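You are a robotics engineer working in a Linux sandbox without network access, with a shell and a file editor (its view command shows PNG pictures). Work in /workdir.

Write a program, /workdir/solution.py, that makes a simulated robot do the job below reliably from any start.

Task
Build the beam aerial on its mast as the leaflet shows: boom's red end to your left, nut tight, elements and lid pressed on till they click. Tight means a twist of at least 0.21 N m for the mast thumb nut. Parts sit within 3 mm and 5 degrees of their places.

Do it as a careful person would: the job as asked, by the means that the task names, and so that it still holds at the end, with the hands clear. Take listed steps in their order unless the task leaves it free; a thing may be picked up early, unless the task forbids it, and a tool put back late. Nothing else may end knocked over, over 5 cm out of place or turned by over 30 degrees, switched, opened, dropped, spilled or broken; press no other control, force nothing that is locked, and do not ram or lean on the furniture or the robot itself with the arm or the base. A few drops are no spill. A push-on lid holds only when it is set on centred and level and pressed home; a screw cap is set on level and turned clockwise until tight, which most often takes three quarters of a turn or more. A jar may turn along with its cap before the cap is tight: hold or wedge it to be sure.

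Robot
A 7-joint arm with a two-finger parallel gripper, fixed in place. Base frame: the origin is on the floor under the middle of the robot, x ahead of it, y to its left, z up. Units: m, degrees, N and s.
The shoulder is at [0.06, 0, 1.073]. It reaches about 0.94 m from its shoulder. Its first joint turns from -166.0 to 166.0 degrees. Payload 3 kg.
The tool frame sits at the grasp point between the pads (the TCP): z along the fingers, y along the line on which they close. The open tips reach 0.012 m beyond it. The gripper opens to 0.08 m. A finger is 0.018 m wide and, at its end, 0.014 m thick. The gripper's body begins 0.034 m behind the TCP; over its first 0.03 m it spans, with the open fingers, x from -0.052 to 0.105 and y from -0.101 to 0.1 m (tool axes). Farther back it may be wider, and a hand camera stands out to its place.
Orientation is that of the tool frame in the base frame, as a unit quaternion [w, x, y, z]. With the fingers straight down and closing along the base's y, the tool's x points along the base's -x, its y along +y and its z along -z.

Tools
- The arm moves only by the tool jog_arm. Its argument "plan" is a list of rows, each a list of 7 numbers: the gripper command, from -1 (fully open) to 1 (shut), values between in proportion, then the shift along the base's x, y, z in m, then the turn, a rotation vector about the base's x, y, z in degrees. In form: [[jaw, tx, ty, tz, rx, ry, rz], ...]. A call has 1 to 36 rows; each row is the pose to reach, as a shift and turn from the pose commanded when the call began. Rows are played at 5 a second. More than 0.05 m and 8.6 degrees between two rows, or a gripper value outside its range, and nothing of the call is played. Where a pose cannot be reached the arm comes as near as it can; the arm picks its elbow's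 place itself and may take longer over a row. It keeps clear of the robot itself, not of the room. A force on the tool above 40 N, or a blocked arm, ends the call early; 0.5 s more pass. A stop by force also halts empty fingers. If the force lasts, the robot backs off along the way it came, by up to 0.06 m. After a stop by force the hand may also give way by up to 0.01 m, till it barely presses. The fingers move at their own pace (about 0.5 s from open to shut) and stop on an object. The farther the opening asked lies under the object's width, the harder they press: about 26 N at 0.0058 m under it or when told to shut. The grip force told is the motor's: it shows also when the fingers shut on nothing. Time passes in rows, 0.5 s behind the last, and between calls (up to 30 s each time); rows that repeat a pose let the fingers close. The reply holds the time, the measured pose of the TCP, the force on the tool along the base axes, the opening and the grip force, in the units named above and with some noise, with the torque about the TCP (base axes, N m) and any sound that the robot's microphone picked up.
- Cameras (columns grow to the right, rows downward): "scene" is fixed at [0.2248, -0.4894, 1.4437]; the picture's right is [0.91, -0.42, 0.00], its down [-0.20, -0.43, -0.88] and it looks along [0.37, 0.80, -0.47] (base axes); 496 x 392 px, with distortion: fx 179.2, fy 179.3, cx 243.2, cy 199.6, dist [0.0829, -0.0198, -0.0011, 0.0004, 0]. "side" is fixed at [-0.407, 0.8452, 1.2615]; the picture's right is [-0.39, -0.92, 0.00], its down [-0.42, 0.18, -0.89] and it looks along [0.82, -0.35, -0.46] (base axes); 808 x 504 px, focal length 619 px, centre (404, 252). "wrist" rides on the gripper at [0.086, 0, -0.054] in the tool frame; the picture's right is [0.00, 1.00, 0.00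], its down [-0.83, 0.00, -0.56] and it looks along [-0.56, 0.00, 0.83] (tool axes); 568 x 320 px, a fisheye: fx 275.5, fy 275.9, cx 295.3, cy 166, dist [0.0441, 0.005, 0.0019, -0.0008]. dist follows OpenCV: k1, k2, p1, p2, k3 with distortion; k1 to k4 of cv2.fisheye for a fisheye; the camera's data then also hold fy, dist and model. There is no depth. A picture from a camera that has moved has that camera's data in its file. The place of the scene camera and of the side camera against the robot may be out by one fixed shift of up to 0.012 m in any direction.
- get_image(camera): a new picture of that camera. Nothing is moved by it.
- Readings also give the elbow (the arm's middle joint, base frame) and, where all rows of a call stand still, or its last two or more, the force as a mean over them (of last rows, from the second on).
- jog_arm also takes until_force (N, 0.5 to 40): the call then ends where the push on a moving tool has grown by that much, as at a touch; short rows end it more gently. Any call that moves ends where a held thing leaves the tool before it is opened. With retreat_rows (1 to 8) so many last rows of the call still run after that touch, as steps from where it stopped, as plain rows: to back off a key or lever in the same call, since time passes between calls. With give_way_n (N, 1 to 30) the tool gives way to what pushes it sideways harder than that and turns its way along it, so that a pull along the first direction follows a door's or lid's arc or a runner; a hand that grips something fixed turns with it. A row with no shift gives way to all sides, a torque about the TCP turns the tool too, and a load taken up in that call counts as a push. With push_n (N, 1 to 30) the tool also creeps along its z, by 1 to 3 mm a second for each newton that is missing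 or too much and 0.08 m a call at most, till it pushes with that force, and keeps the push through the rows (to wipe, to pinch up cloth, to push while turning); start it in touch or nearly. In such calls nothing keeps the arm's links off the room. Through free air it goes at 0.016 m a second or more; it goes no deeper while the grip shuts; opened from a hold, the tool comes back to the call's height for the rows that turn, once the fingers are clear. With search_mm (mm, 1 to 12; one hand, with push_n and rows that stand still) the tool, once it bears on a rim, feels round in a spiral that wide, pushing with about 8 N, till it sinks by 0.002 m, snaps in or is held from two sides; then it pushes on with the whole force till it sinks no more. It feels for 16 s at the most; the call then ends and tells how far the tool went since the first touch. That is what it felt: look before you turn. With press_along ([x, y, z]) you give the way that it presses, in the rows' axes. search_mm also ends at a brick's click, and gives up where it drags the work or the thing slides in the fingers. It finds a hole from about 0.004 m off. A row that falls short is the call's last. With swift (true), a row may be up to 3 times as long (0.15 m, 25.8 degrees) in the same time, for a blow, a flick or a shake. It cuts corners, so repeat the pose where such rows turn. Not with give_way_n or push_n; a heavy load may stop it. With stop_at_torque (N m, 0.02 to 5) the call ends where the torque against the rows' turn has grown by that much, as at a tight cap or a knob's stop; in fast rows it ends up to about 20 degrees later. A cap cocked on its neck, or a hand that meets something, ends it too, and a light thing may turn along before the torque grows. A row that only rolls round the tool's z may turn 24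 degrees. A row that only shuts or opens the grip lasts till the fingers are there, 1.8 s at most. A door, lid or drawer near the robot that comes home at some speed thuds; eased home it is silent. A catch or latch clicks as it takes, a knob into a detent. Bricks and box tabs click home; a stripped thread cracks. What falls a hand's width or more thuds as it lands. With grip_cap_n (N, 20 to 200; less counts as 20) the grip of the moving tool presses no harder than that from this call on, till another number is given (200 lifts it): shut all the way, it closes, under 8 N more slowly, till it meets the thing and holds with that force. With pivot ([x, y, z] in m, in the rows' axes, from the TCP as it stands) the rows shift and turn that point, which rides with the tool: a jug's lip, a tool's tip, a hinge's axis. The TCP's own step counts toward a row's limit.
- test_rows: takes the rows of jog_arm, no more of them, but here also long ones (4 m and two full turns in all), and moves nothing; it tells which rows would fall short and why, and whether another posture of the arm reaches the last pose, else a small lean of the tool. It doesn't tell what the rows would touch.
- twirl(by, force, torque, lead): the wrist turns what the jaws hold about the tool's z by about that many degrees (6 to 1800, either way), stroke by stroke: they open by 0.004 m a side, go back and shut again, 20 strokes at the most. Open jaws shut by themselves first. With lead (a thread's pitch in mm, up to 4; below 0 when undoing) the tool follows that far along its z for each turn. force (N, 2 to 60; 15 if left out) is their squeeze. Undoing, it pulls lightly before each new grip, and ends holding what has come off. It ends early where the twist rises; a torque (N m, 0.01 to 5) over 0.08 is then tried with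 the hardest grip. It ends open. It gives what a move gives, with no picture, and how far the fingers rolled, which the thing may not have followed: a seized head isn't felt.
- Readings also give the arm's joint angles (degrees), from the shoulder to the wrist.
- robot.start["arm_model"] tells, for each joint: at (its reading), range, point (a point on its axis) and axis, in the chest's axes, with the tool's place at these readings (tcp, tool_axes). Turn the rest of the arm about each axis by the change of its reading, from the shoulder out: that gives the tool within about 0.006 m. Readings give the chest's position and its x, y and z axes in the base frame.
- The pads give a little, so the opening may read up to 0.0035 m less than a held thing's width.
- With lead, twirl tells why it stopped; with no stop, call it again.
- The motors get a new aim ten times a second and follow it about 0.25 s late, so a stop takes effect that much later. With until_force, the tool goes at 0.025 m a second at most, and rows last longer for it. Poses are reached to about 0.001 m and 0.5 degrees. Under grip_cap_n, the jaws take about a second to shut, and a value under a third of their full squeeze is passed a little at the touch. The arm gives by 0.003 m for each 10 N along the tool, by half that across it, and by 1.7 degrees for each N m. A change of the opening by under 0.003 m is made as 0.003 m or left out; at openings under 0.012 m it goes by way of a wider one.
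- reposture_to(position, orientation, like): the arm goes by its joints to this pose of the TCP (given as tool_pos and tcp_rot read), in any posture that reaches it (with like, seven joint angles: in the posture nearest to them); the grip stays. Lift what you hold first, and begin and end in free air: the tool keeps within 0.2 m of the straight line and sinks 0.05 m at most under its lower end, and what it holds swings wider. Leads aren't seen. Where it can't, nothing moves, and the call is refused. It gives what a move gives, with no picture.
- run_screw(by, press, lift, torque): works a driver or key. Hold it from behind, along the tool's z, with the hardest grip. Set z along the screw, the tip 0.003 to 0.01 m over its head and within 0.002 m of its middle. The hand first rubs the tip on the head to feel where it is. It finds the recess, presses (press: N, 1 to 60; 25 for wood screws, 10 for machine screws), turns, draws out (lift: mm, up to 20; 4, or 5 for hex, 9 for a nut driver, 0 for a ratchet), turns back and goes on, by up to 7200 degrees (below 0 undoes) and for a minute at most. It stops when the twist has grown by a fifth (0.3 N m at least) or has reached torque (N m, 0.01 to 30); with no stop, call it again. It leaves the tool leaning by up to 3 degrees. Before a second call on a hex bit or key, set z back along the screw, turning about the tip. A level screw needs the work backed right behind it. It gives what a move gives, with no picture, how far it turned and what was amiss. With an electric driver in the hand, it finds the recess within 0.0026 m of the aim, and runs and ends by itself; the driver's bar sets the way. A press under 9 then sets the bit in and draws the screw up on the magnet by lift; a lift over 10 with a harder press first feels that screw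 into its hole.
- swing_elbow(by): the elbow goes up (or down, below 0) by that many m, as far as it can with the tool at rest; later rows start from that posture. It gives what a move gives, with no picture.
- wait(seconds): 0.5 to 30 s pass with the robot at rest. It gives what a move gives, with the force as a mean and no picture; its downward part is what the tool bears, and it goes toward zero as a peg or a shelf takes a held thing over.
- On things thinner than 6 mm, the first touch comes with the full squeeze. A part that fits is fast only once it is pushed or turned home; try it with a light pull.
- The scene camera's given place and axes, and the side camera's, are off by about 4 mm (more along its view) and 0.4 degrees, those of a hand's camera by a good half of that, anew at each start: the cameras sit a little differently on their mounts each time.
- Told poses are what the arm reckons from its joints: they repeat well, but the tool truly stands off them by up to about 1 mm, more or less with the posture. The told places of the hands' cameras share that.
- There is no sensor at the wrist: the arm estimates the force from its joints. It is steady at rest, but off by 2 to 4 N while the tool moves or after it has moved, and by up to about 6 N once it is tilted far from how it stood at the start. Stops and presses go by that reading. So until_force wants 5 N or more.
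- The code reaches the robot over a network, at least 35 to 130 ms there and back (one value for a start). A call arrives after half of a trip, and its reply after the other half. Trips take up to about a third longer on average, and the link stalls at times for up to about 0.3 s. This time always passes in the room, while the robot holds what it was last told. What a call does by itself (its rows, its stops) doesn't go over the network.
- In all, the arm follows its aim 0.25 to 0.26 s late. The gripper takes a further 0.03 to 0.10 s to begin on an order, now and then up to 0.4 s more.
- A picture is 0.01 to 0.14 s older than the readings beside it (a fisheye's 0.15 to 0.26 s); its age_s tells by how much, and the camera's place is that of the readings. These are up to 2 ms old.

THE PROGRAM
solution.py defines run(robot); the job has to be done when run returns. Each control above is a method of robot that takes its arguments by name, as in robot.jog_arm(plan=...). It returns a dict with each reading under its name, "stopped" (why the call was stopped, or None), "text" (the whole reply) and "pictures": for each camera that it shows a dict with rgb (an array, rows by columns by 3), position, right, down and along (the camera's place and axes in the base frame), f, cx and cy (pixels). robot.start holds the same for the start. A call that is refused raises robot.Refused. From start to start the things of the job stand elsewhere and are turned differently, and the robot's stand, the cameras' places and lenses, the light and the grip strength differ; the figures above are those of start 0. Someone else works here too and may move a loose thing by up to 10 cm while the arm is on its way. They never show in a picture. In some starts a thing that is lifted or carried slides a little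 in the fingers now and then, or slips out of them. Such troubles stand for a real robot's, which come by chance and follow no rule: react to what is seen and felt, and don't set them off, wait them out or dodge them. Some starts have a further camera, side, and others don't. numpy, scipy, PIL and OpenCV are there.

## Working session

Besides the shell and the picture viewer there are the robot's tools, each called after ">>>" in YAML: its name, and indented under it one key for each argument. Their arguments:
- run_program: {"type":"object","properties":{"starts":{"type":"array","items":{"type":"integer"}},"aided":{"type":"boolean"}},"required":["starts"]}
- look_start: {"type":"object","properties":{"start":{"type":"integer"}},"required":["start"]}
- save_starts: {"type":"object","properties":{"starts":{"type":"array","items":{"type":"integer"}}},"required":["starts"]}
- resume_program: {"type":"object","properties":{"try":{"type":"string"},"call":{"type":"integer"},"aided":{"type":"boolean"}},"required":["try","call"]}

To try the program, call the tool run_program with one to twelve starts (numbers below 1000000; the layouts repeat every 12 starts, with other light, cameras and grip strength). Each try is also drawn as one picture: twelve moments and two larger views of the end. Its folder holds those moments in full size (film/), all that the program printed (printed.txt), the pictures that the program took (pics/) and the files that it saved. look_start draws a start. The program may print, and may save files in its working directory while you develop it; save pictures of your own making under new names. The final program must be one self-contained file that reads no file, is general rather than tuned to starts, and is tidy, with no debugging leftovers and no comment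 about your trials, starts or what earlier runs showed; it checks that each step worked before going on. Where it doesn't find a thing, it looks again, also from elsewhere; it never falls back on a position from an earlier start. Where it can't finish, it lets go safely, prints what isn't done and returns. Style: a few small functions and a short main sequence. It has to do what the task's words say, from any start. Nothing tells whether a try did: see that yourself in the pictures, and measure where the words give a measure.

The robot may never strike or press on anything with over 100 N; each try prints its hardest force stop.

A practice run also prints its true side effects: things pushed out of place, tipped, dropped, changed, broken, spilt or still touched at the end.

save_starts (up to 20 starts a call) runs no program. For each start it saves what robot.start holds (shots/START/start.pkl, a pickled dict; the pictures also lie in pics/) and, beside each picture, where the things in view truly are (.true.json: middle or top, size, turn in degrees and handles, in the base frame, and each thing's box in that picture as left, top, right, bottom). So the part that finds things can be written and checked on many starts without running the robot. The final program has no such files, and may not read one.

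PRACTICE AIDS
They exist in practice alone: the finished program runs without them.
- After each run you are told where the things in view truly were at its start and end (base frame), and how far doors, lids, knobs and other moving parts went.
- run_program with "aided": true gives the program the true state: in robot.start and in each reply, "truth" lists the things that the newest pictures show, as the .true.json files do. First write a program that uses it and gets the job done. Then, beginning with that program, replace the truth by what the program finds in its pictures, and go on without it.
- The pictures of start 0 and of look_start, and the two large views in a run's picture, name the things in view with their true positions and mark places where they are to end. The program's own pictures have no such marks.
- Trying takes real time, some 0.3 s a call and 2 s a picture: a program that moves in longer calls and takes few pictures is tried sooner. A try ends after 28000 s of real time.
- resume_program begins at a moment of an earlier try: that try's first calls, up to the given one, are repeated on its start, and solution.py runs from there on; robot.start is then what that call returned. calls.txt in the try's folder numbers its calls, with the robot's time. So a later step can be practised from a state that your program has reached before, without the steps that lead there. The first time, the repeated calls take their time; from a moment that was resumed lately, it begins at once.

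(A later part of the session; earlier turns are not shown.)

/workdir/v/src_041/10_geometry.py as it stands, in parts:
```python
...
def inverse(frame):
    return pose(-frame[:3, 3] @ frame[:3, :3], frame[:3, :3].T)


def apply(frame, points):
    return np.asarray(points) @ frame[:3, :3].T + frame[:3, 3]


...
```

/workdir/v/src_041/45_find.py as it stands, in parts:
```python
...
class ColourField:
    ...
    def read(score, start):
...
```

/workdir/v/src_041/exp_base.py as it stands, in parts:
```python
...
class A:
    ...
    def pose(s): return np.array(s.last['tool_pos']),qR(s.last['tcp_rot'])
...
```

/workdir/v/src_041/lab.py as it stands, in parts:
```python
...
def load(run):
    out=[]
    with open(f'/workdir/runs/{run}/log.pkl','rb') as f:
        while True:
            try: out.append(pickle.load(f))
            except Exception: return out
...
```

```bash
cd /workdir && cat src/55_plan.py src/57_moves.py
```

```text
# ---------------------------------------------------------------- grips and room for the hand

PALM_MARGIN = 3 * MM
STANDOFF = 45 * MM
NUT_FALL = 11 * MM  # The nut is too flat to be turned over without letting it go from this height.
SEAT = -1


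@dataclass
class Grip:
    """The tool's pose in the thing's frame, the width between the pads, and the area (mm²) that each pad bears on.

    Aim and span are pose and width before the jaws shut. They differ from the former in a rough grip,
    which may come at the thing askew, and serves only to fetch it out of a tight place.
    """
    tool: np.ndarray
    width: float
    area: float
    aim: np.ndarray
    span: float
    is_rough: bool


def lowest(tool, opening):
    """The height of the hand's lowest point; the palm counts with its margin."""
    return min(apply(tool, fingers(opening).skin)[:, 2].min(), apply(tool, PALM.skin)[:, 2].min() - PALM_MARGIN)


def handles(thing, is_rough):
    """Where the thing is pinched, as middles and half sizes: by its body, and in a rough grip also by its far ends."""
    shape = thing.shape
    body = np.r_[shape.half[0, :2], (shape.half[0, 2] + shape.centres[0, 2]) / 2]
    if thing.name == 'boom':
        return [((x * MM, 0, body[2]), body) for x in (range(-90, 91, 30) if is_rough else (-30, 30))]
    rods = [solid for solid in shape.solids if solid.paint == 'brass' and is_rough][:1]
    return [((0, 0, body[2]), body)] + [
        ((0, s * (rod.half[2] - 12 * MM), rod.frame[2, 3]), (abs(rod.frame[0, 3]) + rod.half[0], 1, rod.half[0]))
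        for rod in rods for s in SIDES]


@functools.cache
def flanks(thing, is_rough):
    """For each way to pinch the thing: a frame amid it, the width, and maps of what the pads meet and what juts out."""
    plane = grid(*[np.arange(-29.5, 30) * MM] * 2, 0).reshape(-1, 3)[:, (0, 2, 1)]
    ways = [turn('z', a) for a in range(0, 360, 90 if thing.symmetry else 30)]
    if thing.name != 'lid':  # The lid is hollow: a pad would sink into its open side.
        ways += [turn('x', a) for a in (-90, 90)]
    found = []
    for way, (middle, size) in itertools.product(ways, handles(thing, is_rough)):
        frame = pose(middle) @ way @ DOWN
        half = np.linalg.norm(frame[:3, 1] * size)
        inner, outer = (np.array([thing.shape.distance(apply(frame, plane + (0, s * (half + out), 0))) for s in SIDES])
                        for out in (-0.5 * MM, 2.5 * MM))
        if half < 30 * MM:
            found.append((frame, 2 * half, plane[inner.max(0) < 0], plane[outer.min(0) < 0.7 * MM]))
    return found


@functools.cache
def grips(thing, *rests, is_rough=False):
    """Grips that keep the hand off the table with the thing in any of these rests, or off its host in its seat."""
    floors = [shift(z=-thing.sink) if rest == SEAT else thing.rests[rest] for rest in rests]
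    if thing.name == 'nut' and rests[0] > rests[-1] >= 0:
        floors[-1] = shift(z=NUT_FALL) @ floors[-1]
    is_twirled = thing.name == 'nut' and SEAT in rests
    sides = np.arange(-14, 15, 2)[:, None] * MM * (not is_twirled)
    angles = range(0, 1 if is_twirled else 360, 10 if is_rough else 5)
    found = []
    for (frame, width, face, jut), angle in itertools.product(flanks(thing, is_rough), angles):
        tools = [floor @ frame @ turn('y', angle) for floor in floors]
        if any(abs(tool[2, 1]) > 0.1 or tool[2, 2] > -0.4 for tool in tools):
            continue
        face, jut = (apply(turn('y', -angle), points) for points in (face, jut))
        depths = np.where(abs(jut[:, 0] - sides) < 9.5 * MM, jut[:, 2] - 12.7 * MM, 0).min(1, keepdims=True, initial=0)
        for tool in tools:
            depths = np.minimum(depths, (lowest(tool, width) + sides * tool[2, 0] - 2 * MM) / -tool[2, 2])
        areas = ((abs(face[:, 0] - sides) < 9 * MM) & (abs(face[:, 2] - depths - 2 * MM) < 10 * MM)).sum(1)
        enough = np.flatnonzero(areas >= np.clip(len(face) / 4, 20, 50))
        best = enough[np.argsort(areas[enough] * (abs(sides[enough, 0]) / (60 * MM) - 1))[:1]]
        choices = itertools.product({*best, *enough[:1], *enough[-1:]}, range(-45, 46, 15)) if is_rough else zip(best, [0])
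        for i, skew in choices:
            tool = frame @ turn('y', angle) @ shift(sides[i, 0], 0, depths[i, 0])
            aim = tool @ twist(np.r_[0, 0, 0, np.radians(skew) * tools[0][2, :3]])
            skin = apply(inverse(aim), thing.shape.skin)
            span = 2 * abs(skin[(abs(skin[:, 0]) < 12 * MM) & (skin[:, 2] < 14 * MM), 1]).max(initial=0) if skew else width
            if span < 60 * MM and PALM.nearest(skin) > PALM_MARGIN:
                found.append(Grip(tool, width, areas[i] * np.cos(np.radians(skew)) ** 2, aim, max(span, width), is_rough))
    return found


class Scene:
    """What stands about, as points."""

    def __init__(self, items, clutter):
        self.points = np.vstack([clutter, *(apply(frame, shape.skin) for shape, frame in items)])

    def room(self, tool, opening, load=None):
        """How far hand, wrist and load (a shape and its pose in the tool) stay from everything."""
        wrist, local = posture(tool)[0], apply(inverse(tool), self.points)
        room = min(fingers(opening).nearest(local), PALM.nearest(local) - PALM_MARGIN, wrist[2] - TABLE - 0.08,
                   np.sqrt(((self.points - wrist) ** 2).sum(1).min(initial=1)) - 0.09)
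        return min(room, load[0].nearest(apply(inverse(load[1]), local))) if load else room

    def way_out(self, tool, opening, ways, load=None):
        """The first of the ways (lists of shifts) along which the hand gets away and then up; None if there is none."""
        least = min(self.room(tool, opening, load) - 0.5 * MM, 2 * MM)
        for way in ways:
            corners = [np.zeros(3), *way, way[-1] + 0.08 * UP]
            shifts = (s for a, b in zip(corners, corners[1:])
                      for s in np.linspace(a, b, 2 + int(np.linalg.norm(b - a) / 0.015))[1:])
            if all(posture(p)[2] > 0 and self.room(p, opening, load) >= least for p in (pose(s) @ tool for s in shifts)):
                return way

    def route(self, stations, opening, load):
        """Poses from station to station through free air, as low as is safe."""
        def eased(tool, height):
            low = min(lowest(tool, opening), apply(tool @ load[1], load[0].skin)[:, 2].min() if load else np.inf)
            return within_reach(shift(z=max(0, TABLE + height - low)) @ tool)

        def room(height):
            return min(self.room(tool, opening, load) for tool in paths[height][1:-1] or stations)

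        line = stations[:1] + [tool for leg in zip(stations, stations[1:]) for tool in between(*leg, 0.03, 6.9)]
        paths = {height: [eased(tool, height) for tool in line] for height in (0.05, 0.08, 0.11, 0.14, 0.18, 0.24)}
        path = paths[next((height for height in paths if room(height) > 10 * MM), None) or max(paths, key=room)]
        trace('route', len(path), (path[len(path) // 2][2, 3] - TABLE), min(posture(p)[2] for p in path), min(self.room(tool, opening, load) for tool in path[1:-1] or path))
        return [path[0], *path, path[-1], stations[-1]]


@dataclass
class Stance:
    """The hand at a thing: how wide it opens there, and its ways out, empty and loaded."""
    opening: float
    cost: float
    empty: list
    loaded: list


def stance(scene, thing, frame, grip, least, lifts):
    """The stance at the thing in that pose, with the least room asked for; None if there is none."""
    tool, span = (frame @ grip.aim, grip.span) if lifts else (frame @ grip.tool, grip.width)
    slack = posture(tool)[2]
    if slack < (0.02 if grip.is_rough and lifts else 0.1) or scene.room(tool, span + 3.6 * MM) < least:
        return None
    room, opening = max((min(play, scene.room(tool, span + 2 * play)), span + 2 * play)
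                        for play in (1.8 * MM, 3 * MM, 5 * MM, 7 * MM))
    back, inward = -STANDOFF * tool[:3, 2], 0.07 * unit((SHOULDER - tool[:3, 3]) * (1, 1, 0))
    ways = [[STANDOFF * UP], [back], [2 * back]]
    ways += [[0.01 * UP, 0.01 * UP + far * apply(turn('z', yaw), inward)] for far in (1, 2) for yaw in (0, -45, 45, -90, 90)]
    empty = room >= least and scene.way_out(tool, opening, ways[1:3])
    loaded = empty and (scene.way_out(tool, grip.width, ways, (thing.shape, inverse(grip.tool))) if lifts
                        else scene.way_out(tool, grip.width, ways[:1]))
    if loaded:
        repeats = sum(np.less(gap(tool, tried), (15 * MM, 22)).all() for tried in thing.tries) if lifts else 0
        cost = 3 * max(0, 0.6 - slack) + 3 * max(0, 1 - room / (5 * MM)) + 2 * max(0, repeats - 1)
        return Stance(opening, cost, empty, loaded)


def awkwardness(grip, *frames):
    """What speaks against a grip before anything around it is looked at: a lean, a wrist far round, little hold."""
    tools = [frame @ grip.tool for frame in frames]
    return 150 / grip.area + sum(np.arccos(-tool[2, 2].clip(-1, 1)) * 1.5 + abs(posture(tool)[1]) / 400 for tool in tools)


# ---------------------------------------------------------------- choosing the next move

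OPEN_STRIP = -0.2, -0.11
LEAST_ROOM = 3 * MM, 0.5 * MM
TIPPING_JAWS = 34 * MM


@dataclass
class Move:
    """Take the thing with that grip and bring it to the goal, which is its seat or a place on the table."""
    thing: Thing
    grip: Grip
    goal: np.ndarray
    mounts: bool
    pick: Stance
    place: Stance


class Planner:
    def __init__(self, things, bench, clutter):
        self.things, self.bench, self.clutter = things, bench, clutter
        self.todo = [thing for thing in things.values() if thing.is_loose]

    def scene(self, without=None, seated=(), loose=True):
        """All but one thing; some may be taken as seated already, and the loose ones may be left out."""
        return Scene([(t.shape, t.seat if t in seated else t.pose) for t in self.things.values()
                      if t is not without and (t in seated or t.pose is not None and (loose or not t.is_loose))], self.clutter)

    @staticmethod
    def picker(scene, thing, frame, least):
        """A function that gives the stance for picking the thing up with a grip, and remembers it."""
        known = {}

        def pick(grip):
            if id(grip) not in known:
                known[id(grip)] = stance(scene, thing, frame, grip, least, True)
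            return known[id(grip)]
        return pick

    @staticmethod
    def transfer(scene, thing, start, pick, choices, goals, least):
        """The best move of the thing to one of the goals; None if there is none."""
        best, best_cost = None, np.inf
        options = ((awkwardness(grip, start, goal), grip, goal) for grip in choices for goal in goals)
        for cost, grip, goal in sorted(options, key=lambda option: option[0]):
            place = cost < best_cost and pick(grip) and cost + pick(grip).cost < best_cost \
                and stance(scene, thing, goal, grip, least, False)
            if place and cost + pick(grip).cost + place.cost < best_cost:
                best, best_cost = Move(thing, grip, goal, False, pick(grip), place), cost + pick(grip).cost + place.cost
        return best

    def mounting(self, scene, thing, start, least):
        seats = [thing.seat @ turn('z', yaw) for yaw in range(0, 360, thing.symmetry or 60)]
        choices = [grip for grip in grips(thing, 0, SEAT) if grip.area > 150 or thing.name == 'nut']
        move = self.transfer(scene, thing, start, self.picker(scene, thing, start, least), choices, seats, 0.3 * MM)
        if move:
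            move.mounts = True
        return move

    def spots(self, scene, thing, rest):
        """Poses on the table for the thing in that rest, the roomiest and handiest first."""
        tree, found = cKDTree(scene.points[:, :2]), []
        places = grid(np.arange(-0.3, 0.34, 0.015), np.arange(-0.27, 0, 0.015), 0).reshape(-1, 3)
        merit = -6 * np.linalg.norm(places[:, :2] - places[:, :2].clip((-0.2, OPEN_STRIP[0]), (0.24, OPEN_STRIP[1])), axis=1)
        places = apply(self.bench, places)
        far = np.linalg.norm((places - SHOULDER)[:, :2], axis=1)
        merit -= np.linalg.norm(places - thing.pose[:3, 3], axis=1) + 8 * np.maximum(abs(far - 0.55) - 0.12, 0)
        for yaw in range(0, 360, 30):
            lying = pose(axes=self.bench[:3, :3]) @ turn('z', yaw) @ thing.rests[rest]
            footprint = places[:, None] + scattered(apply(lying, thing.shape.skin) * (1, 1, 0), 16)
            room = tree.query(footprint[..., :2], distance_upper_bound=0.04)[0].min(1).clip(0, 0.04)
            scores = np.where((room > 8 * MM) & (apply(inverse(self.bench), footprint)[..., 1].min(1) > BENCH_FRONT),
                              merit + room / 0.04, -np.inf)
            while scores.max() > -np.inf:
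                i = scores.argmax()
                found.append((scores[i], pose(places[i]) @ lying))
                scores[np.linalg.norm(places - places[i], axis=1) < 0.04] = -np.inf
        return [frame for _, frame in sorted(found, key=lambda spot: -spot[0])]

    def can_tip(self, scene, move):
        """Whether there is room for hand and boom, and bench enough, to tip the boom over at the move's goal."""
        start, middle, end = (move.goal @ shift(z=across * MM) for across in (-14, 0, 14))
        return (apply(inverse(self.bench) @ end, move.thing.shape.skin)[:, 1].min() > BENCH_FRONT + 0.02
                and move.thing.shape.nearest(apply(inverse(end), scene.points)) > 3 * MM
                and all(scene.room(frame @ move.grip.tool, TIPPING_JAWS) > 2 * MM for frame in (start, middle, end)))

    def regrip(self, thing, least, is_rough=False):
        """A move to a place on the table that suits the thing better: rolled towards upright if it can be."""
        @functools.cache
        def rolling_grips():
            goals = self.spots(then, thing, righter)
            return [grip for grip in grips(thing, thing.rest, righter)
                    if any(stance(then, thing, goal, grip, 3 * MM, False) for goal in goals)]

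        def suits(move, goal, rest):
            if rest == 0:
                return self.mounting(then, thing, goal, 4 * MM)
            if thing.name == 'boom':
                return self.can_tip(now, move)
            wanted = rolling_grips() if rest == thing.rest else grips(thing, rest)
            return any(map(self.picker(then, thing, goal, 4 * MM), wanted))

        righter = 1 if thing.rests[thing.rest][2, 2] < -0.1 else 0
        now, then = self.scene(thing), self.scene(thing, self.todo[:self.todo.index(thing)])
        both = Scene([], np.vstack([now.points, then.points]))
        pick = self.picker(now, thing, thing.pose, least)
        for rest in dict.fromkeys((thing.rest if is_rough else righter, thing.rest)):
            choices = [grip for grip in grips(thing, thing.rest, rest, is_rough=is_rough) if pick(grip)]
            for goal in self.spots(both, thing, rest)[:150 * (1 + thing.times_moved)] if choices else ():
                move = self.transfer(now, thing, thing.pose, pick, choices, [goal], 3 * MM)
                if move and suits(move, goal, rest):
                    return move

    def is_handy(self, scene, thing):
        """Whether the thing can be picked up with ease."""
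        pick = self.picker(scene, thing, thing.pose, 4 * MM)
        return any(pick(grip) and pick(grip).cost < 0.8 for grip in grips(thing, thing.rest)
                   if grip.area > 70 and (thing.pose @ grip.tool)[2, 2] < -0.85)

    def fetch(self, things):
        """A move that brings one of the things into the open, with a rough grip if no other will do."""
        for is_rough, thing, least in itertools.product((False, True), things, LEAST_ROOM):
            if move := self.regrip(thing, least, is_rough):
                return move

    def advance(self, thing):
        """A move that mounts the thing, or else makes it ready for that."""
        may_move = thing.times_moved < 10
        for least in LEAST_ROOM:
            if move := (thing.rest == 0 and self.mounting(self.scene(thing), thing, thing.pose, least)
                        or may_move and self.regrip(thing, least)):
                return move
        return may_move and self.fetch([thing])

    def next_move(self):
        """Clear away a later part that the next one would shut in, else go on with the next, else make room for that.

        A boom that lies on other things comes first, so that none is pulled from under it.
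        """
        thing, *later = self.todo
        if thing.pose is None:
            raise Trouble(f'the {thing.name} part was not found')
        if thing.is_propped(thing.pose) and (move := self.fetch([thing])):
            return move
        later = [other for other in later if other.pose is not None and other.times_moved < 4]
        after = self.scene(seated=[thing], loose=False)
        shut_in = [other for other in later if not self.is_handy(after, other)]
        near = [other for other in later if gap(other.pose, thing.pose)[0] < 0.13 and other.times_moved < 2]
        near.sort(key=lambda other: gap(other.pose, thing.pose)[0])
        if move := self.fetch(shut_in) or self.advance(thing) or self.fetch(near):
            return move
        raise Trouble(f'the hand cannot get at the {thing.name} part')
```

```bash
cd /workdir && cat src/60_look.py src/70_job.py
```

```text
# ---------------------------------------------------------------- looking at the bench

# Where the hand camera aims on the bench (x, y), from how far, and the tool's yaw and tilt.
SURVEY = ((0, -0.13, 0.38, 0, 20), (-0.19, -0.1, 0.29, 25, 10), (-0.15, 0.05, 0.31, 0, 0), (0.15, 0.05, 0.31, 0, 0),
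          (0.21, -0.1, 0.29, -25, 10), (0, -0.1, 0.27, -75, 10), (0, -0.03, 0.22, 0, 5), (0, -0.1, 0.27, 75, 10))
GAUDY = 'black', 'red', 'orange', 'yellow', 'green', 'blue', 'purple'
PLAIN = 'nut', 'lid'
IN_HAND = np.array([1 * MM, 1 * MM, 0.5 * MM, 0.01, 0.01, 0.04])
MOUNTED = FLAT * (0.1, 0.1, 1, 1, 1, 0.02)


class Workplace:
    """The arm, and all that is known about the bench.

    While a thing is held, load is its pose in the tool, and lift the poses by which it was taken up.
    Retreat is the shift that takes the hand away from there.
    """

    def __init__(self, robot):
        self.arm, self.things = Arm(robot), make_things()
        self.bench, self.clutter = None, np.empty((0, 3))
        self.mount, self.cast = np.eye(4), np.zeros(3)
        self.held, self.load, self.lift, self.retreat = None, None, [], 0.02 * UP
        self.is_fresh = False

    @property
    def planner(self):
        return Planner(self.things, self.bench, self.clutter)

    def items(self):
        """Shapes and poses of all that is found."""
        if self.held:
            self.held.pose = self.arm.tool @ self.load
        return [(thing.shape, thing.pose) for thing in self.things.values() if thing.pose is not None]

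    def travel(self, goal):
        """Go to that pose. A part is carried along the open strip of the mat, away from aerial and edge."""
        stations, opening, load = [self.arm.tool, goal], self.arm.opening, None
        if self.held:
            opening, load = self.arm.reply['width'], (self.held.shape, self.load)
            depths = [apply(inverse(self.bench), tool[:3, 3])[1] for tool in stations]
            stations[1:1] = [pose((np.clip(y, *OPEN_STRIP) - y) * self.bench[:3, 1]) @ tool
                             for y, tool in zip(depths, stations)]
        if not self.arm.move(*self.planner.scene(self.held).route(stations, opening, load)):
            raise Trouble(f'the arm was stopped on its way: {self.arm.stopped}')

    def picture(self):
        self.arm.settle()
        picture = self.arm.robot.get_image(camera='wrist')['pictures']['wrist']
        return View(picture, self.mount, self.cast, [(fingers(self.arm.reply['width']), self.arm.tool)])

    def find_bench(self):
        """From the start's pictures and, as long as the mats are not clear in them, from further ones."""
        views = [View(picture) for picture in self.arm.robot.start['pictures'].values()]
        for yaw in (0, 50, -50, None):
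            self.bench, clearness = locate_bench(views)
            if clearness > 0.25:
                return
            if yaw is not None:
                self.travel(turn('z', yaw) @ shift(0.42, 0, TABLE + 0.4) @ attitude(0, 10))
                views.append(self.picture())
        raise Trouble('the bench was not found')

    def overview(self, aside):
        """Pictures of the whole bench from several sides; aside shifts all the viewpoints."""
        self.arm.opening, views = 0.08, []
        scene = self.planner.scene()
        for x, y, distance, yaw, tilt in SURVEY:
            axes = (attitude(heading(self.bench[:3, 1]) + yaw, tilt) @ CAMERA)[:3, :3]
            tool = pose(apply(self.bench, (x, y, 0) + aside), axes) @ shift(z=-distance) @ inverse(CAMERA)
            raised = [within_reach(shift(z=0.02 * i) @ tool) for i in range(8)]
            self.travel(next((tool for tool in raised if scene.room(tool, 0.08) > 15 * MM), raised[-1]))
            views.append(self.picture())
        mat = apply(self.bench, grid(np.linspace(-0.2, 0.2, 20), np.linspace(-0.25, 0, 20), 0))
        seen = np.vstack([sample(np.dstack([v.tones, v.rgb.max(2)]), v.project(mat))[sample(v.open, v.project(mat)) > 0.9] for v in views])
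        unclipped = seen[seen[:, 3] <= max(BRIGHTEST, np.percentile(seen[:, 3], 10))]
        cast = np.r_[np.median(unclipped[:, :2], 0), np.median(seen[:, 2])] - PAINTS['tan mat'][:3]
        self.cast = self.cast + cast
        for view in views:
            view.tones -= np.float32(cast)
        return views

    def search(self, views, things, least):
        """Find these things anew, the smallest and plainest last. What does not show with the least merit loses its pose."""
        for thing in things:
            thing.pose = None
        for is_plain in (False, True):
            field = ColourField(views, self.bench @ shift(0, -0.05), 0.45, 0.29, self.items())
            for thing in (thing for thing in things if (thing.name in PLAIN) == is_plain):
                merit, frame = find(thing, field, self.items())
                if merit > least and thing.name == 'mast':
                    frame = fit(thing.shape, pose(frame[:3, 3], self.bench[:3, :3]), views, self.items())
                thing.pose = frame if merit > least else None
                trace('find', thing.name, merit, frame)
        return [thing for thing in things if thing.pose is not None]

    def survey(self, is_thorough=False):
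        """Find all that is not yet in the aerial, and what else stands about. The first time, also gauge the camera.

        Up to three rounds of pictures are taken, till all is found; a thorough survey takes them all.
        """
        if self.bench is None:
            self.find_bench()
        mast, views = self.things['mast'], []
        for aside, least in (((0, 0, 0), 0.43), ((0.07, -0.07, 0), 0.4), ((-0.07, 0.07, 0), 0.3)):
            views += self.overview(np.array(aside))
            is_first = mast.pose is None
            if is_first:
                found = self.search(views, [self.things[name] for name in GAUDY], 0.24)
                for _ in range(3):
                    self.mount = calibrate(found, views)
            found = self.search(views, [t for t in self.things.values() if t.is_loose or t.pose is None], least)
            if is_first:
                self.mount = calibrate([thing for thing in found if thing.name != 'leaflet'], views)
            if not is_thorough and all(thing.pose is not None for thing in self.things.values()):
                break
        if mast.pose is None:
            raise Trouble('the mast was not found')
        self.clutter, self.is_fresh = survey_heights(views, self.bench, self.items()), True

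    def sighting(self, thing, view):
        """The pose near the known one that the view bears out best: its support, how many points show, and the pose."""
        items, axes, freedom = self.items(), np.eye(3), FLAT if thing.is_loose else MOUNTED
        if thing is self.held:
            axes, freedom = self.arm.tool[:3, (2, 0, 1)], IN_HAND

        def trial(start):
            frame = fit(thing.shape, start, [view], items, freedom, axes, reach=4)
            return *edge_support(thing.shape, frame, [view], items), frame

        known = trial(thing.pose)
        others = map(trial, scan(thing.shape, thing.pose, view, items, axes) if thing.is_loose else ())
        return max((o for o in others if o[0] > max(0.48, known[0] + 0.11) and o[1] > 35), key=lambda o: o[0], default=known)

    def refit(self, thing, view):
        """Correct the thing's pose by the view, and tell whether it is there. What it bears follows it.

        Where something hides it from the camera, only a fresh survey vouches for it.
        """
        share, count, frame = self.sighting(thing, view)
        trace('refit', thing.name, share, count, inverse(thing.pose) @ frame)
        if count < 15:
            return self.is_fresh
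        if share < (0.22 if thing is self.held else 0.33):
            return False
        thing.pose = frame
        if thing is self.held:
            self.load = inverse(self.arm.tool) @ frame
        for other in self.things.values():
            if other.host is thing and not other.is_loose:
                other.pose = frame @ other.offset
        return True

    def refit_load(self, view):
        """Take note of where the held thing is now: it may have slid in the fingers."""
        if not self.refit(self.held, view):
            raise Trouble(f'the {self.held.name} part has shifted in the fingers')

    def check_neighbours(self, thing, spot, view):
        """Make sure that the loose things around the spot still are where they were."""
        for other in self.planner.todo:
            if other is not thing and other.pose is not None and gap(other.pose, spot)[0] < 0.2:
                share, count, _ = self.sighting(other, view)
                if count > 50 and share < 0.4:
                    trace('neighbour', other.name, share, count)
                if count > 50 and share < 0.2 and not self.is_fresh:
                    raise Trouble(f'the {other.name} part has been moved')


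# ---------------------------------------------------------------- taking and setting down

TOUCH = 7


def unscrew(place):
    """Turn the held nut till it comes off its stud."""
    arm, nut, place.held = place.arm, place.held, None
    for _ in range(4):
        arm.note(arm.robot.twirl(by=-1080, force=30, torque=0.5, lead=-1.0))
        trace('undo', arm.reply['fingers rolled'], arm.stopped, arm.reply['width'], arm.reply['finger_force'], arm.tool, arm.reply['text'][:400])
        if arm.reply['finger_force'] > 5:
            place.held, nut.is_loose = nut, True
            return
    raise Trouble('the nut did not come off')


def take(place, move):
    """Go to the thing, look at it once more, grip it and lift it."""
    arm, thing, grip = place.arm, move.thing, move.grip
    planned, arm.opening, place.retreat = thing.pose, move.pick.opening, move.pick.empty[-1]
    thing.tries.append(planned @ grip.aim)
    place.travel(pose(place.retreat) @ planned @ grip.aim)
    view = place.picture()
    if not place.refit(thing, view) or gap(planned, thing.pose)[0] > 6 * MM:
        raise Trouble(f'the {thing.name} part is not where it was')
    place.check_neighbours(thing, thing.pose, view)
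    tool = thing.pose @ grip.aim
    arm.move(*[tool @ shift(z=-25 * MM)] * 2, step=0.015)
    if not arm.feel_to(tool, TOUCH + 2):
        raise Trouble(f'the hand met something on its way to the {thing.name} part')
    arm.set_jaws(0.0)
    trace('grip', thing.name, arm.reply['width'] - grip.width, arm.reply['finger_force'], inverse(tool) @ arm.tool)
    if not grip.width - 3.5 * MM < arm.reply['width'] < grip.span + 1.5 * MM:
        arm.opening = move.pick.opening
        raise Trouble(f'the fingers missed the {thing.name} part')
    x, _, z = apply(inverse(arm.tool), tool[:3, 3])
    has_turned = arm.reply['width'] < grip.width + 1.5 * MM
    thing.pose = arm.tool @ shift(x, 0, z) @ inverse(grip.tool if has_turned else grip.aim)
    place.refit(thing, place.picture())
    place.held, place.load = thing, inverse(arm.tool) @ thing.pose
    if not thing.is_loose:
        unscrew(place)
    place.lift = [pose(way) @ arm.tool for way in (np.zeros(3), *move.pick.loaded)]
    if not arm.move(*place.lift[1:], step=0.012):
        place.held = None
        raise Trouble(f'the {thing.name} part was caught on something')


def let_go(place, opening, way):
    place.items()
    place.held = None
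    place.arm.set_jaws(opening)
    place.arm.move(pose(way) @ place.arm.tool, step=0.015)


def put(place, goal):
    """Lower the held thing onto the table, or as near to it as the hand can go."""
    tool = goal @ inverse(place.load)
    tool = shift(z=max(0, TABLE + 1 * MM - lowest(tool, place.arm.reply['width']))) @ tool
    place.arm.move(*[shift(z=25 * MM) @ tool] * 2, step=0.012)
    place.arm.feel_to(shift(z=-1 * MM) @ tool, TOUCH)
    trace('down', place.held.name, place.arm.stopped is not None, pose(place.arm.tool[:3, 3] - tool[:3, 3]))


def tip_over(place, boom):
    """The boom is too long to be rolled in the hand: press one fingertip on its far top edge, and draw that over and down."""
    arm, place.held = place.arm, None
    arm.set_jaws(TIPPING_JAWS)
    on_table = shift(z=TABLE - apply(arm.tool, fingers(TIPPING_JAWS).skin)[:, 2].min()) @ arm.tool
    path = (0, 20), (-14, 20), (-14, 12.7), (-14, 12.7), (-10, 13), (-6, 12.2), (-2, 10), (1, 7.5), (8, 7.5)
    arm.move(*(pose((across * boom.pose[:3, 2] + height * UP) * MM) @ on_table for across, height in path), step=0.002)
    trace('tip', arm.stopped)
    arm.move(shift(z=STANDOFF) @ arm.tool, step=0.015)


def set_down(place, move):
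    goal = move.goal @ move.grip.tool @ place.load if move.grip.is_rough else move.goal
    move.thing.times_moved, move.thing.is_doubted = move.thing.times_moved + 1, False
    place.travel(shift(z=STANDOFF) @ goal @ inverse(place.load))
    view = place.picture()
    place.check_neighbours(move.thing, move.goal, view)
    if not move.grip.is_rough:
        place.refit_load(view)
    put(place, goal)
    if move.thing.name == 'boom' and move.thing.rest != 0:
        move.thing.pose = goal
        return tip_over(place, move.thing)
    let_go(place, max(move.place.opening, place.arm.reply['width'] + 6 * MM), move.place.empty[-1])
    move.thing.pose = goal
    if not place.refit(move.thing, place.picture()):
        raise Trouble(f'the {move.thing.name} part did not stay as it was set down')


def get_clear(place):
    """After a trouble: lay what is still held back where it came from, and take the hand away."""
    arm = place.arm
    if place.held and arm.reply['width'] > 1 * MM:
        with contextlib.suppress(Trouble, arm.robot.Refused):
            arm.move(shift(z=STANDOFF) @ arm.tool, step=0.005, until_force=15)
            place.travel(place.lift[-1])
            arm.move(*place.lift[-2::-1], step=0.005, until_force=TOUCH)
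    with contextlib.suppress(Trouble, arm.robot.Refused):
        let_go(place, max(arm.opening, arm.reply['width'] + 4 * MM), place.retreat)
    place.retreat = 0.02 * UP


# ---------------------------------------------------------------- mounting

def fit_on(place, move, hover, force, is_home):
    """Line the held part up over its seat by sight, lower it, and feel it in; three tries.

    is_home tells from the part's height over its seat whether it went in.
    """
    arm, thing = place.arm, move.thing
    about = inverse(thing.seat) @ move.goal
    place.travel(shift(z=STANDOFF) @ move.goal @ inverse(place.load))
    for _ in range(3):
        for _ in range(2):
            view = place.picture()
            place.refit_load(view)
            place.refit(thing.host, view)
            arm.move(*[shift(z=hover) @ thing.seat @ about @ inverse(place.load)] * 2, step=0.01)
        seat = thing.seat @ about
        arm.move(seat @ inverse(place.load), step=0.002, until_force=TOUCH)
        trace('touch', thing.name, (arm.tool @ place.load - seat)[2, 3])
        for is_last in (False, True):
            arm.jog(*[STILL] * 5, push_n=force, search_mm=4, press_along=[0, 0, -1])
            along, _, height = apply(inverse(seat), (arm.tool @ place.load)[:3, 3])
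            trace('search', thing.name, height, along, np.array(arm.reply.get('the tool went since the first touch', 0)) * 1e3, arm.reply.get('heard'), (arm.stopped or '')[17:50])
            if is_home(height):
                return seat
            if not is_last:
                arm.move(pose(-along * seat[:3, 0]) @ arm.tool, step=0.001, until_force=12)
        if not arm.move(shift(z=hover + 2 * MM - height) @ arm.tool, step=0.003, until_force=15):
            break
    thing.is_doubted = height > 6 * MM
    thing.host.is_doubted = thing.name in HOLES and height < 2 * MM and not arm.clicks and len(thing.host.tries) > 1
    raise Trouble(f'the {thing.name} part did not go onto its seat')


def mount_boom(place, move):
    return fit_on(place, move, 30 * MM, 10, lambda height: height < 3 * MM)


def mount_nut(place, move):
    """Set the nut on the stud's thread, run it down, and pull it tight: as hard as the pads bear, 0.22 N m at least."""
    arm = place.arm
    seat = fit_on(place, move, 15 * MM, 10, lambda height: 1 * MM < height < 9 * MM)
    grip_point, place.held = (seat @ inverse(place.load))[:3, 3], None

    def twirl(by, torque):
        arm.note(arm.robot.twirl(by=by, force=20, torque=torque, lead=1.0))
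        arm.opening = max(arm.reply['width'], move.place.opening)
        trace('twirl', torque, arm.reply['fingers rolled'], arm.stopped, pose(arm.tool[:3, 3] - grip_point))
        if 'nothing' in (arm.stopped or ''):
            raise Trouble('the nut fell off the stud')
        return 'torque' in (arm.stopped or '')

    for _ in range(12):
        is_down = twirl(540, 0.12)
        arm.move(shift(z=grip_point[2] + 4 * MM - arm.tool[2, 3]) @ arm.tool, step=0.003)
        for torque in (0.3, 0.26, 0.22) if is_down else ():
            if twirl(60, torque):
                print(f'The nut is tight at {torque} N m.')
                return seat
    raise Trouble('the nut did not come tight')


def press_on(place, move):
    clicks = place.arm.clicks
    return fit_on(place, move, 14 * MM, 25, lambda _: place.arm.clicks > clicks)


def carry_out(place, move):
    way_back = Move(move.thing, move.grip, move.thing.pose, False, move.place, move.pick)
    take(place, move)
    if not move.mounts:
        return set_down(place, move)
    seat = {'boom': mount_boom, 'nut': mount_nut}.get(move.thing.name, press_on)(place, move)
    move.thing.is_loose, move.thing.way_back = False, way_back
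    let_go(place, max(move.place.opening, place.arm.opening), move.place.empty[-1])
    move.thing.pose = seat


# ---------------------------------------------------------------- the job

def check_boom(place):
    """A boom that has tumbled may be upside down. It looks the same then, but no element clicks onto it.

    In that case take the nut off again, and count the boom as lying on its side: it is then tipped over twice.
    """
    boom, nut = place.things['boom'], place.things['nut']
    if boom.is_doubted and not boom.is_loose:
        if not nut.is_loose:
            carry_out(place, nut.way_back)
        boom.is_loose, boom.pose = True, boom.pose @ shift(0, 7.4 * MM, 7.4 * MM) @ turn('x', 90)


def build(place):
    """Mount part after part; eight troubles with one part end the job.

    Look again after a trouble, after laying the boom down, and after righting a plain part, whose top and bottom look alike.
    """
    troubles, must_look = collections.Counter(), not restore(place)
    while todo := place.planner.todo:
        try:
            if must_look:
                place.survey(is_thorough=troubles[todo[0]] % 3 == 2)
            checkpoint(place)
            check_boom(place)
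            move = place.planner.next_move()
            trace('move', move)
            is_unsure = move.thing.name in PLAIN and move.thing.rest != 0
            carry_out(place, move)
            must_look = is_unsure and move.thing.rest == 0 or move.thing.name == 'boom' and not move.mounts
            place.is_fresh = False
        except (Trouble, place.arm.robot.Refused) as trouble:
            print(f'{trouble}; looking again')
            trace('TROUBLE', trouble)
            get_clear(place)
            troubles[todo[0]] += 1
            must_look = True
            if troubles[todo[0]] == 8:
                return


def run(robot):
    place = Workplace(robot)
    build(place)
    with contextlib.suppress(Trouble, robot.Refused):
        place.arm.move(within_reach(shift(z=0.08) @ place.arm.tool))
    left = [thing.name for thing in place.planner.todo]
    print('Not mounted: ' + ', '.join(left) if left else 'The aerial is built.')
```

```bash
cd /workdir && ls runs/041_start33 | head -20 && ls runs/041_start33/pics | wc -l && grep -n "shifted" -B6 runs/041_start33/printed.txt | cut -c1-220 | head -90; cat src/dev_tail.py; cat src/lab.py
```

```text
calls.txt
film
film.png
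log.pkl
pics
printed.txt
solution.py
state1080.pkl
state1123.pkl
state1166.pkl
state1258.pkl
state1280.pkl
state1311.pkl
state1332.pkl
state165.pkl
state24.pkl
state242.pkl
state332.pkl
state42.pkl
state423.pkl
710
1-monkey dropped the boom; looking again
2-the boom part is not where it was; looking again
3-The nut is tight at 0.22 N m.
4-the white part did not go onto its seat; looking again
5:the boom part has shifted in the fingers; looking again
6-The nut is tight at 0.3 N m.
7-the white part did not go onto its seat; looking again
8:the boom part has shifted in the fingers; looking again
9:the boom part has shifted in the fingers; looking again
10:the boom part has shifted in the fingers; looking again


# ---- development only: record all calls
import pickle as _pickle, traceback as _tb, os as _os, time as _time
np.set_printoptions(suppress=True, precision=1, linewidth=200)
class _Rec:
    def __init__(s, robot):
        s._r = robot; s.start = robot.start; s.Refused = robot.Refused; s._f = open('log.pkl', 'wb'); s._n = 0; s.t = 0
        _pickle.dump(('start', {}, robot.start), s._f)
    def __getattr__(s, name):
        def call(**k):
            r = getattr(s._r, name)(**k); s._n += 1; s.t = r.get('t', s.t)
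            _pickle.dump((name, k, r), s._f); s._f.flush(); return r
        return call
def _show(a):
    if isinstance(a, np.ndarray) and a.shape == (4, 4):
        return f'{a[:3, 3] * 1e3}{Rotation.from_matrix(a[:3, :3]).as_rotvec(degrees=True)}'
    if isinstance(a, Move):
        lean = lambda T: round(np.degrees(np.arcsin((T @ a.grip.tool)[2, 0])))
        return f"{a.thing.name} {'MOUNT' if a.mounts else 'rest'} {a.thing.rest} lean {lean(a.thing.pose)} {lean(a.goal)} w{a.grip.width * 1e3:.0f} a{a.grip.area} open {a.pick.opening * 1e3:.0f} {a.place.opening * 1e3:.0f} cost {a.pick.cost:.1f} {a.place.cost:.1f}"
    if isinstance(a, float): return f'{a * 1e3:.1f}mm' if abs(a) < .06 else f'{a:.2f}'
    return str(a)
def trace(*a):
    with open('trace.txt', 'a') as f: print(_rec._n, round(_rec.t), *map(_show, a), file=f)
def checkpoint(p):
    _pickle.dump((_rec._n, p.bench, p.clutter, p.mount, p.cast, {n: (t.pose, t.is_loose) for n, t in p.things.items()}), open(f'state{_rec._n}.pkl', 'wb'))
def restore(p):
    if '_STATE' not in globals(): return False
    import base64
    _, p.bench, p.clutter, p.mount, p.cast, T = _pickle.loads(base64.b64decode(_STATE))
    for n, (a, b) in T.items(): p.things[n].pose, p.things[n].is_loose = a, b
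    p.arm.opening = p.arm.reply['width']
    return True
_run = run
def run(robot):
    global _rec
    _rec = _Rec(robot)
    try: _run(_rec)
    except Exception: print(_tb.format_exc()[-700:])
# offline helpers: exec the production pieces, load logs
import glob, pickle, sys, time
sys.path.insert(0,'/workdir/src')
for _f in sorted(glob.glob('/workdir/src/[0-9][0-9]_*.py')): exec(compile(open(_f).read(),_f,'exec'))
from sheet import sheet
np.set_printoptions(suppress=True,precision=3,linewidth=200)
def load(run):
    out=[]
    with open(f'/workdir/runs/{run}/log.pkl','rb') as f:
        while True:
            try: out.append(pickle.load(f))
            except Exception: return out
def views_of(log,cam='wrist'):
    V=[]; last=None
    for n,k,r in log:
        if 'tool_pos' in r: last=r
        if n=='get_image' and k['camera']==cam:
            tool=pose(last['tool_pos'],Rotation.from_quat(np.roll(last['tcp_rot'],-1)).as_matrix()); v=View(r['pictures'][cam],blockers=[(fingers(last['width']),tool)] if cam=='wrist' else ()); v.tool=tool; v.width=last['width']; v.truth=r.get('truth'); V.append(v)
    return V
def truth_of(log):
    d={}
    for n,k,r in log:
        T=r.get('truth') or []
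        for t in (T['things'] if isinstance(T,dict) else T): d[t['name']]=t
    return d
def bgr(v,g=.75): return (255*(v.rgb[...,::-1]/255.)**g).astype(np.uint8)
NAMES={'aerial boom':'boom','mast thumb nut':'nut','dipole lid':'lid','beam aerial leaflet':'leaflet'}
def truth_poses(T,things):
    P={}
    for k,t in T.items():
        n=NAMES.get(k,k.split()[0] if 'element' in k else None)
        if not n: continue
        th=things[n]; r=th.rests[1] if t['tilt']==90 and len(th.rests)>1 else th.rests[0]
        F=turn('z',t['yaw'])@r; c=np.array(t['centre']); m=apply(F,th.shape.middle)
        P[n]=shift(c[0]-m[0],c[1]-m[1],TABLE)@F
    return P
def draw(v,items,centre=None,w=284,h=160,sc=2):
    c=np.array([284,160]) if centre is None else v.project(np.array(centre))
    x0=int(np.clip(c[0]-w,0,v.rgb.shape[1]-2*w)); y0=int(np.clip(c[1]-h,0,v.rgb.shape[0]-2*h))
    im=cv2.resize(bgr(v)[y0:y0+2*h,x0:x0+2*w],None,fx=sc,fy=sc,interpolation=cv2.INTER_CUBIC)
    for sh,T in items:
        at=seen_outline(v,sh,T,items)[0]
        for q in (v.project(apply(T,at))-(x0,y0)+.5)*sc-.5: cv2.circle(im,(int(round(q[0])),int(round(q[1]))),1 if sc>2 else 0,(255,0,255),-1)
    return im
def trace(*a): pass
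def checkpoint(p): pass
def view_at(L,i,M=np.eye(4)):
    r=L[i-1][2]; tool=pose(r['tool_pos'],Rotation.from_quat(np.roll(r['tcp_rot'],-1)).as_matrix())
    v=View(L[i][2]['pictures']['wrist'],M,0,[(fingers(r['width']),tool)]); v.tool=tool; return v
def state(run,n): return pickle.load(open(f'/workdir/runs/{run}/state{n}.pkl','rb'))
def planner_at(run,n):
    _,bench,clutter,mount,cast,T=state(run,n); things=make_things()
    for k,(a,b) in T.items(): things[k].pose,things[k].is_loose=a,b
    return Planner(things,bench,clutter)
def states(run): return sorted(int(f.split('state')[-1][:-4]) for f in glob.glob(f'/workdir/runs/{run}/state*.pkl'))
```

```bash
cd /workdir && grep -n "shifted" -B7 runs/041_start33/trace.txt | cut -c1-200; cat > /tmp/vw.py <<'E'
import sys; sys.path.insert(0,'/workdir/src')
exec(open('/workdir/src/lab.py').read())
L=load('041_start33')
ims=[]
for i in (585,1093,1136,1180):
    j=max(k for k in range(i+1) if L[k][0]=='get_image')
    ims.append(cv2.resize(L[j][2]['pictures']['wrist']['rgb'][...,::-1],None,fx=1.4,fy=1.4))
cv2.imwrite('/tmp/a.png',np.vstack([np.hstack(ims[:2]),np.hstack(ims[2:])]))
E
export OMP_NUM_THREADS=1; python3 /tmp/vw.py
```

```text
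440-572 1686 move boom rest 1 lean 0 0 w15 a252.0 open 29 29 cost 0.0 0.0
441-572 1686 route 15 0.09 0.70 12.0mm
442-575 1694 refit boom 0.84 208.00 [-0.   0.   1.1][-0. -0. -0.]
443-578 1699 grip boom 0.1mm 36.10 [ 0.6 -0.6 -0.6][-0.  -0.  -0.4]
444-580 1700 refit boom 0.60 97.00 [0.  0.  0.9][-0.   0.5 -0. ]
445-581 1701 route 34 0.12 0.71 10.0mm
446-585 1711 refit boom 14.8mm 99.00 [0. 0. 0.][-0.  0.  0.]
447:585 1711 TROUBLE the boom part has shifted in the fingers
--
825-1080 3142 move boom MOUNT 0 lean 5 5 w15 a209.0 open 29 29 cost 0.0 0.4
826-1080 3142 route 13 0.12 0.98 17.0mm
827-1083 3177 refit boom 0.95 218.20 [-0.2  0.3 -0. ][-0.  -0.  -0.1]
828-1086 3182 grip boom -0.4mm 35.80 [ 0.5 -0.2  0.1][-0.1  0.   0.4]
829-1088 3183 refit boom 0.91 108.20 [-0.   1.3 -0. ][-0.   0.   0.2]
830-1089 3184 route 33 0.13 0.46 10.0mm
831-1093 3194 refit boom 0.08 108.20 [-0.  -0.2 -0.1][ 0.  -0.4  0.1]
832:1093 3194 TROUBLE the boom part has shifted in the fingers
--
853-1123 3247 move boom MOUNT 0 lean 5 5 w15 a209.0 open 29 29 cost 0.0 0.4
854-1123 3247 route 10 0.11 1.37 17.0mm
855-1126 3277 refit boom 0.95 216.20 [-0.2  0.5 -0. ][-0. -0. -0.]
856-1129 3281 grip boom -0.4mm 36.00 [ 0.2 -0.7 -0.2][-0.1 -0.4  0.1]
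857-1131 3282 refit boom 0.91 110.00 [-0.   1.4 -0. ][0. 0. 0.]
858-1132 3284 route 33 0.13 0.46 10.0mm
859-1136 3294 refit boom 0.09 109.00 [ 0.1 -0.2 -0.1][ 0.1 -0.4  0.4]
860:1136 3294 TROUBLE the boom part has shifted in the fingers
--
881-1166 3346 move boom MOUNT 0 lean 0 0 w15 a216.0 open 21 29 cost 1.2 0.0
882-1166 3346 route 27 0.12 0.85 17.0mm
883-1170 3378 refit boom 0.61 237.40 [-0.1 -0.3 -0. ][ 0.   0.  -0.1]
884-1173 3382 grip boom -0.4mm 36.00 [ 0.4  0.1 -0.3][-0.1  0.  -0.1]
885-1175 3384 refit boom 0.76 110.80 [0.  0.6 0. ][-0.   0.  -0.1]
886-1176 3385 route 34 0.12 0.85 10.0mm
887-1180 3395 refit boom 0.11 116.00 [-0.2 -0.1  0. ][ 0.  -0.4 -0.2]
888:1180 3395 TROUBLE the boom part has shifted in the fingers
```

View /tmp/a.png

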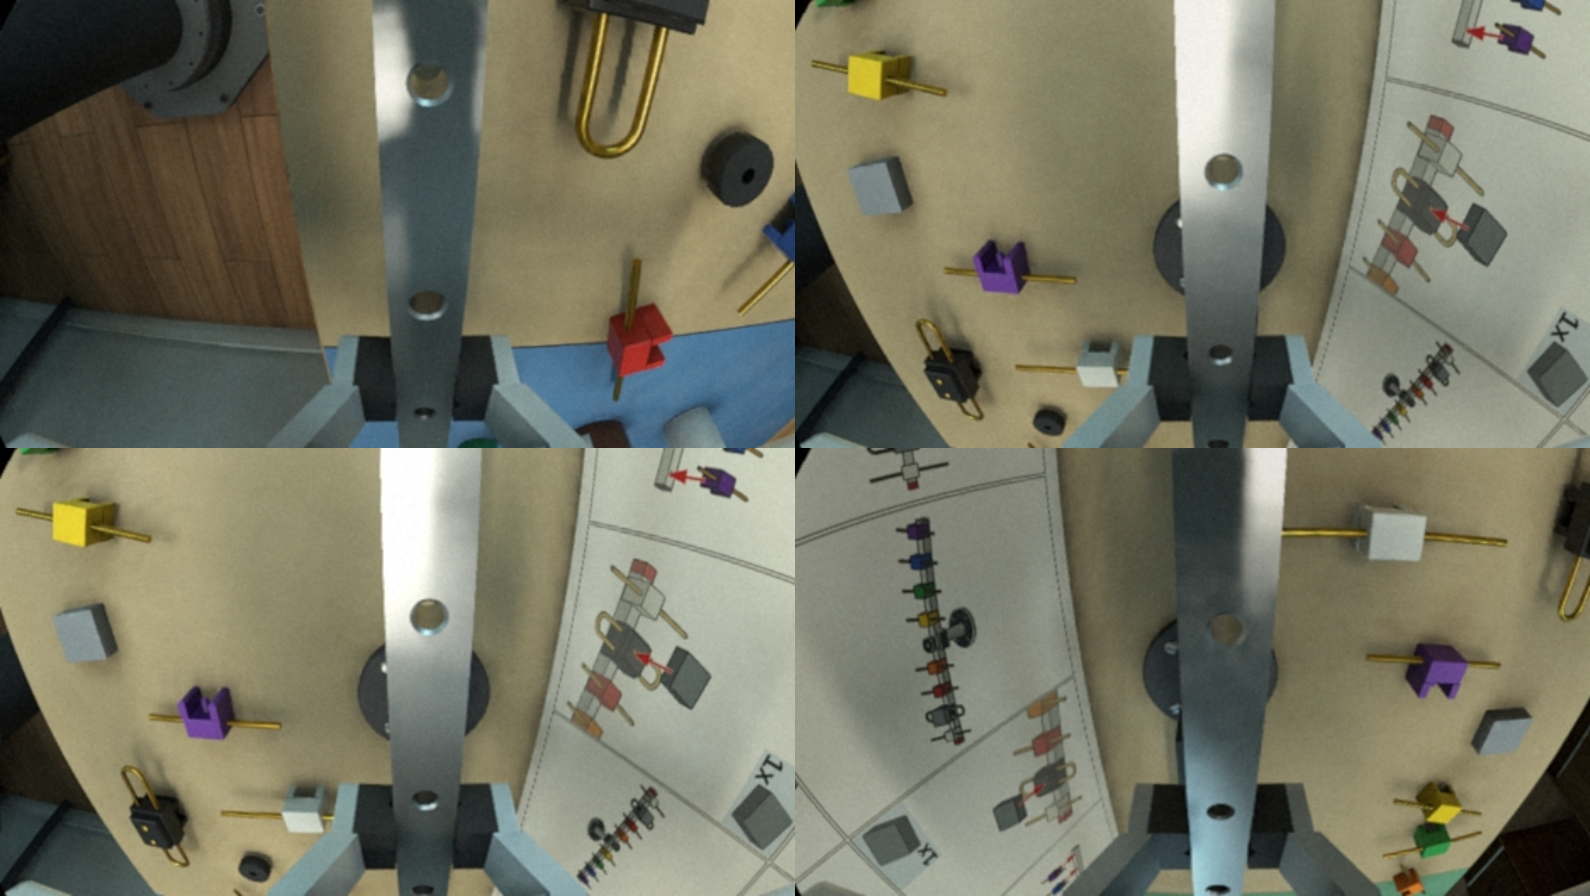

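```bash
cd /workdir && cat > /tmp/vw.py <<'E'
import sys; sys.path.insert(0,'/workdir/src')
exec(open('/workdir/src/lab.py').read())
L=load('041_start33')
ims=[]
for i in (1088,1093,580,585):
    j=max(k for k in range(i+1) if L[k][0]=='get_image')
    ims.append(cv2.resize(L[j][2]['pictures']['wrist']['rgb'][...,::-1],None,fx=1.4,fy=1.4))
    r=L[j-1][2]; tool=pose(r['tool_pos'],Rotation.from_quat(np.roll(r['tcp_rot'],-1)).as_matrix())
    T=L[j][2].get('truth'); T=T['things'] if isinstance(T,dict) else T
    b=[t for t in T if t['name']=='aerial boom'][0]
    print(i,j,r['width'],r['finger_force'],b, apply(inverse(tool),b['centre'])*1e3)
cv2.imwrite('/tmp/a.png',np.vstack([np.hstack(ims[:2]),np.hstack(ims[2:])]))
E
export OMP_NUM_THREADS=1; python3 /tmp/vw.py
```

```text
1088 1088 0.0148 36.4 {'name': 'aerial boom', 'centre': [0.417, 0.338, 0.748], 'size': [0.401, 0.016, 0.015], 'yaw': 133.0, 'tilt': 0, 'foot_top_z': [0.74, 0.755]} [-26.721   0.713   4.327]
1093 1093 0.0148 35.8 {'name': 'aerial boom', 'centre': [0.458, 0.648, 0.852], 'size': [0.401, 0.016, 0.015], 'yaw': -45.0, 'tilt': 0, 'foot_top_z': [0.843, 0.861]} [-26.734  -0.094   4.804]
580 580 0.0148 36.1 {'name': 'aerial boom', 'centre': [0.461, 0.649, 0.808], 'size': [0.401, 0.016, 0.015], 'yaw': -45.0, 'tilt': 180, 'foot_top_z': [0.8, 0.815]} [27.294 -0.237  5.9  ]
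585 585 0.0148 36.1 {'name': 'aerial boom', 'centre': [0.41, 0.336, 0.794], 'size': [0.401, 0.016, 0.015], 'yaw': 136.0, 'tilt': 180, 'foot_top_z': [0.785, 0.802]} [27.316  0.181  5.899]
```

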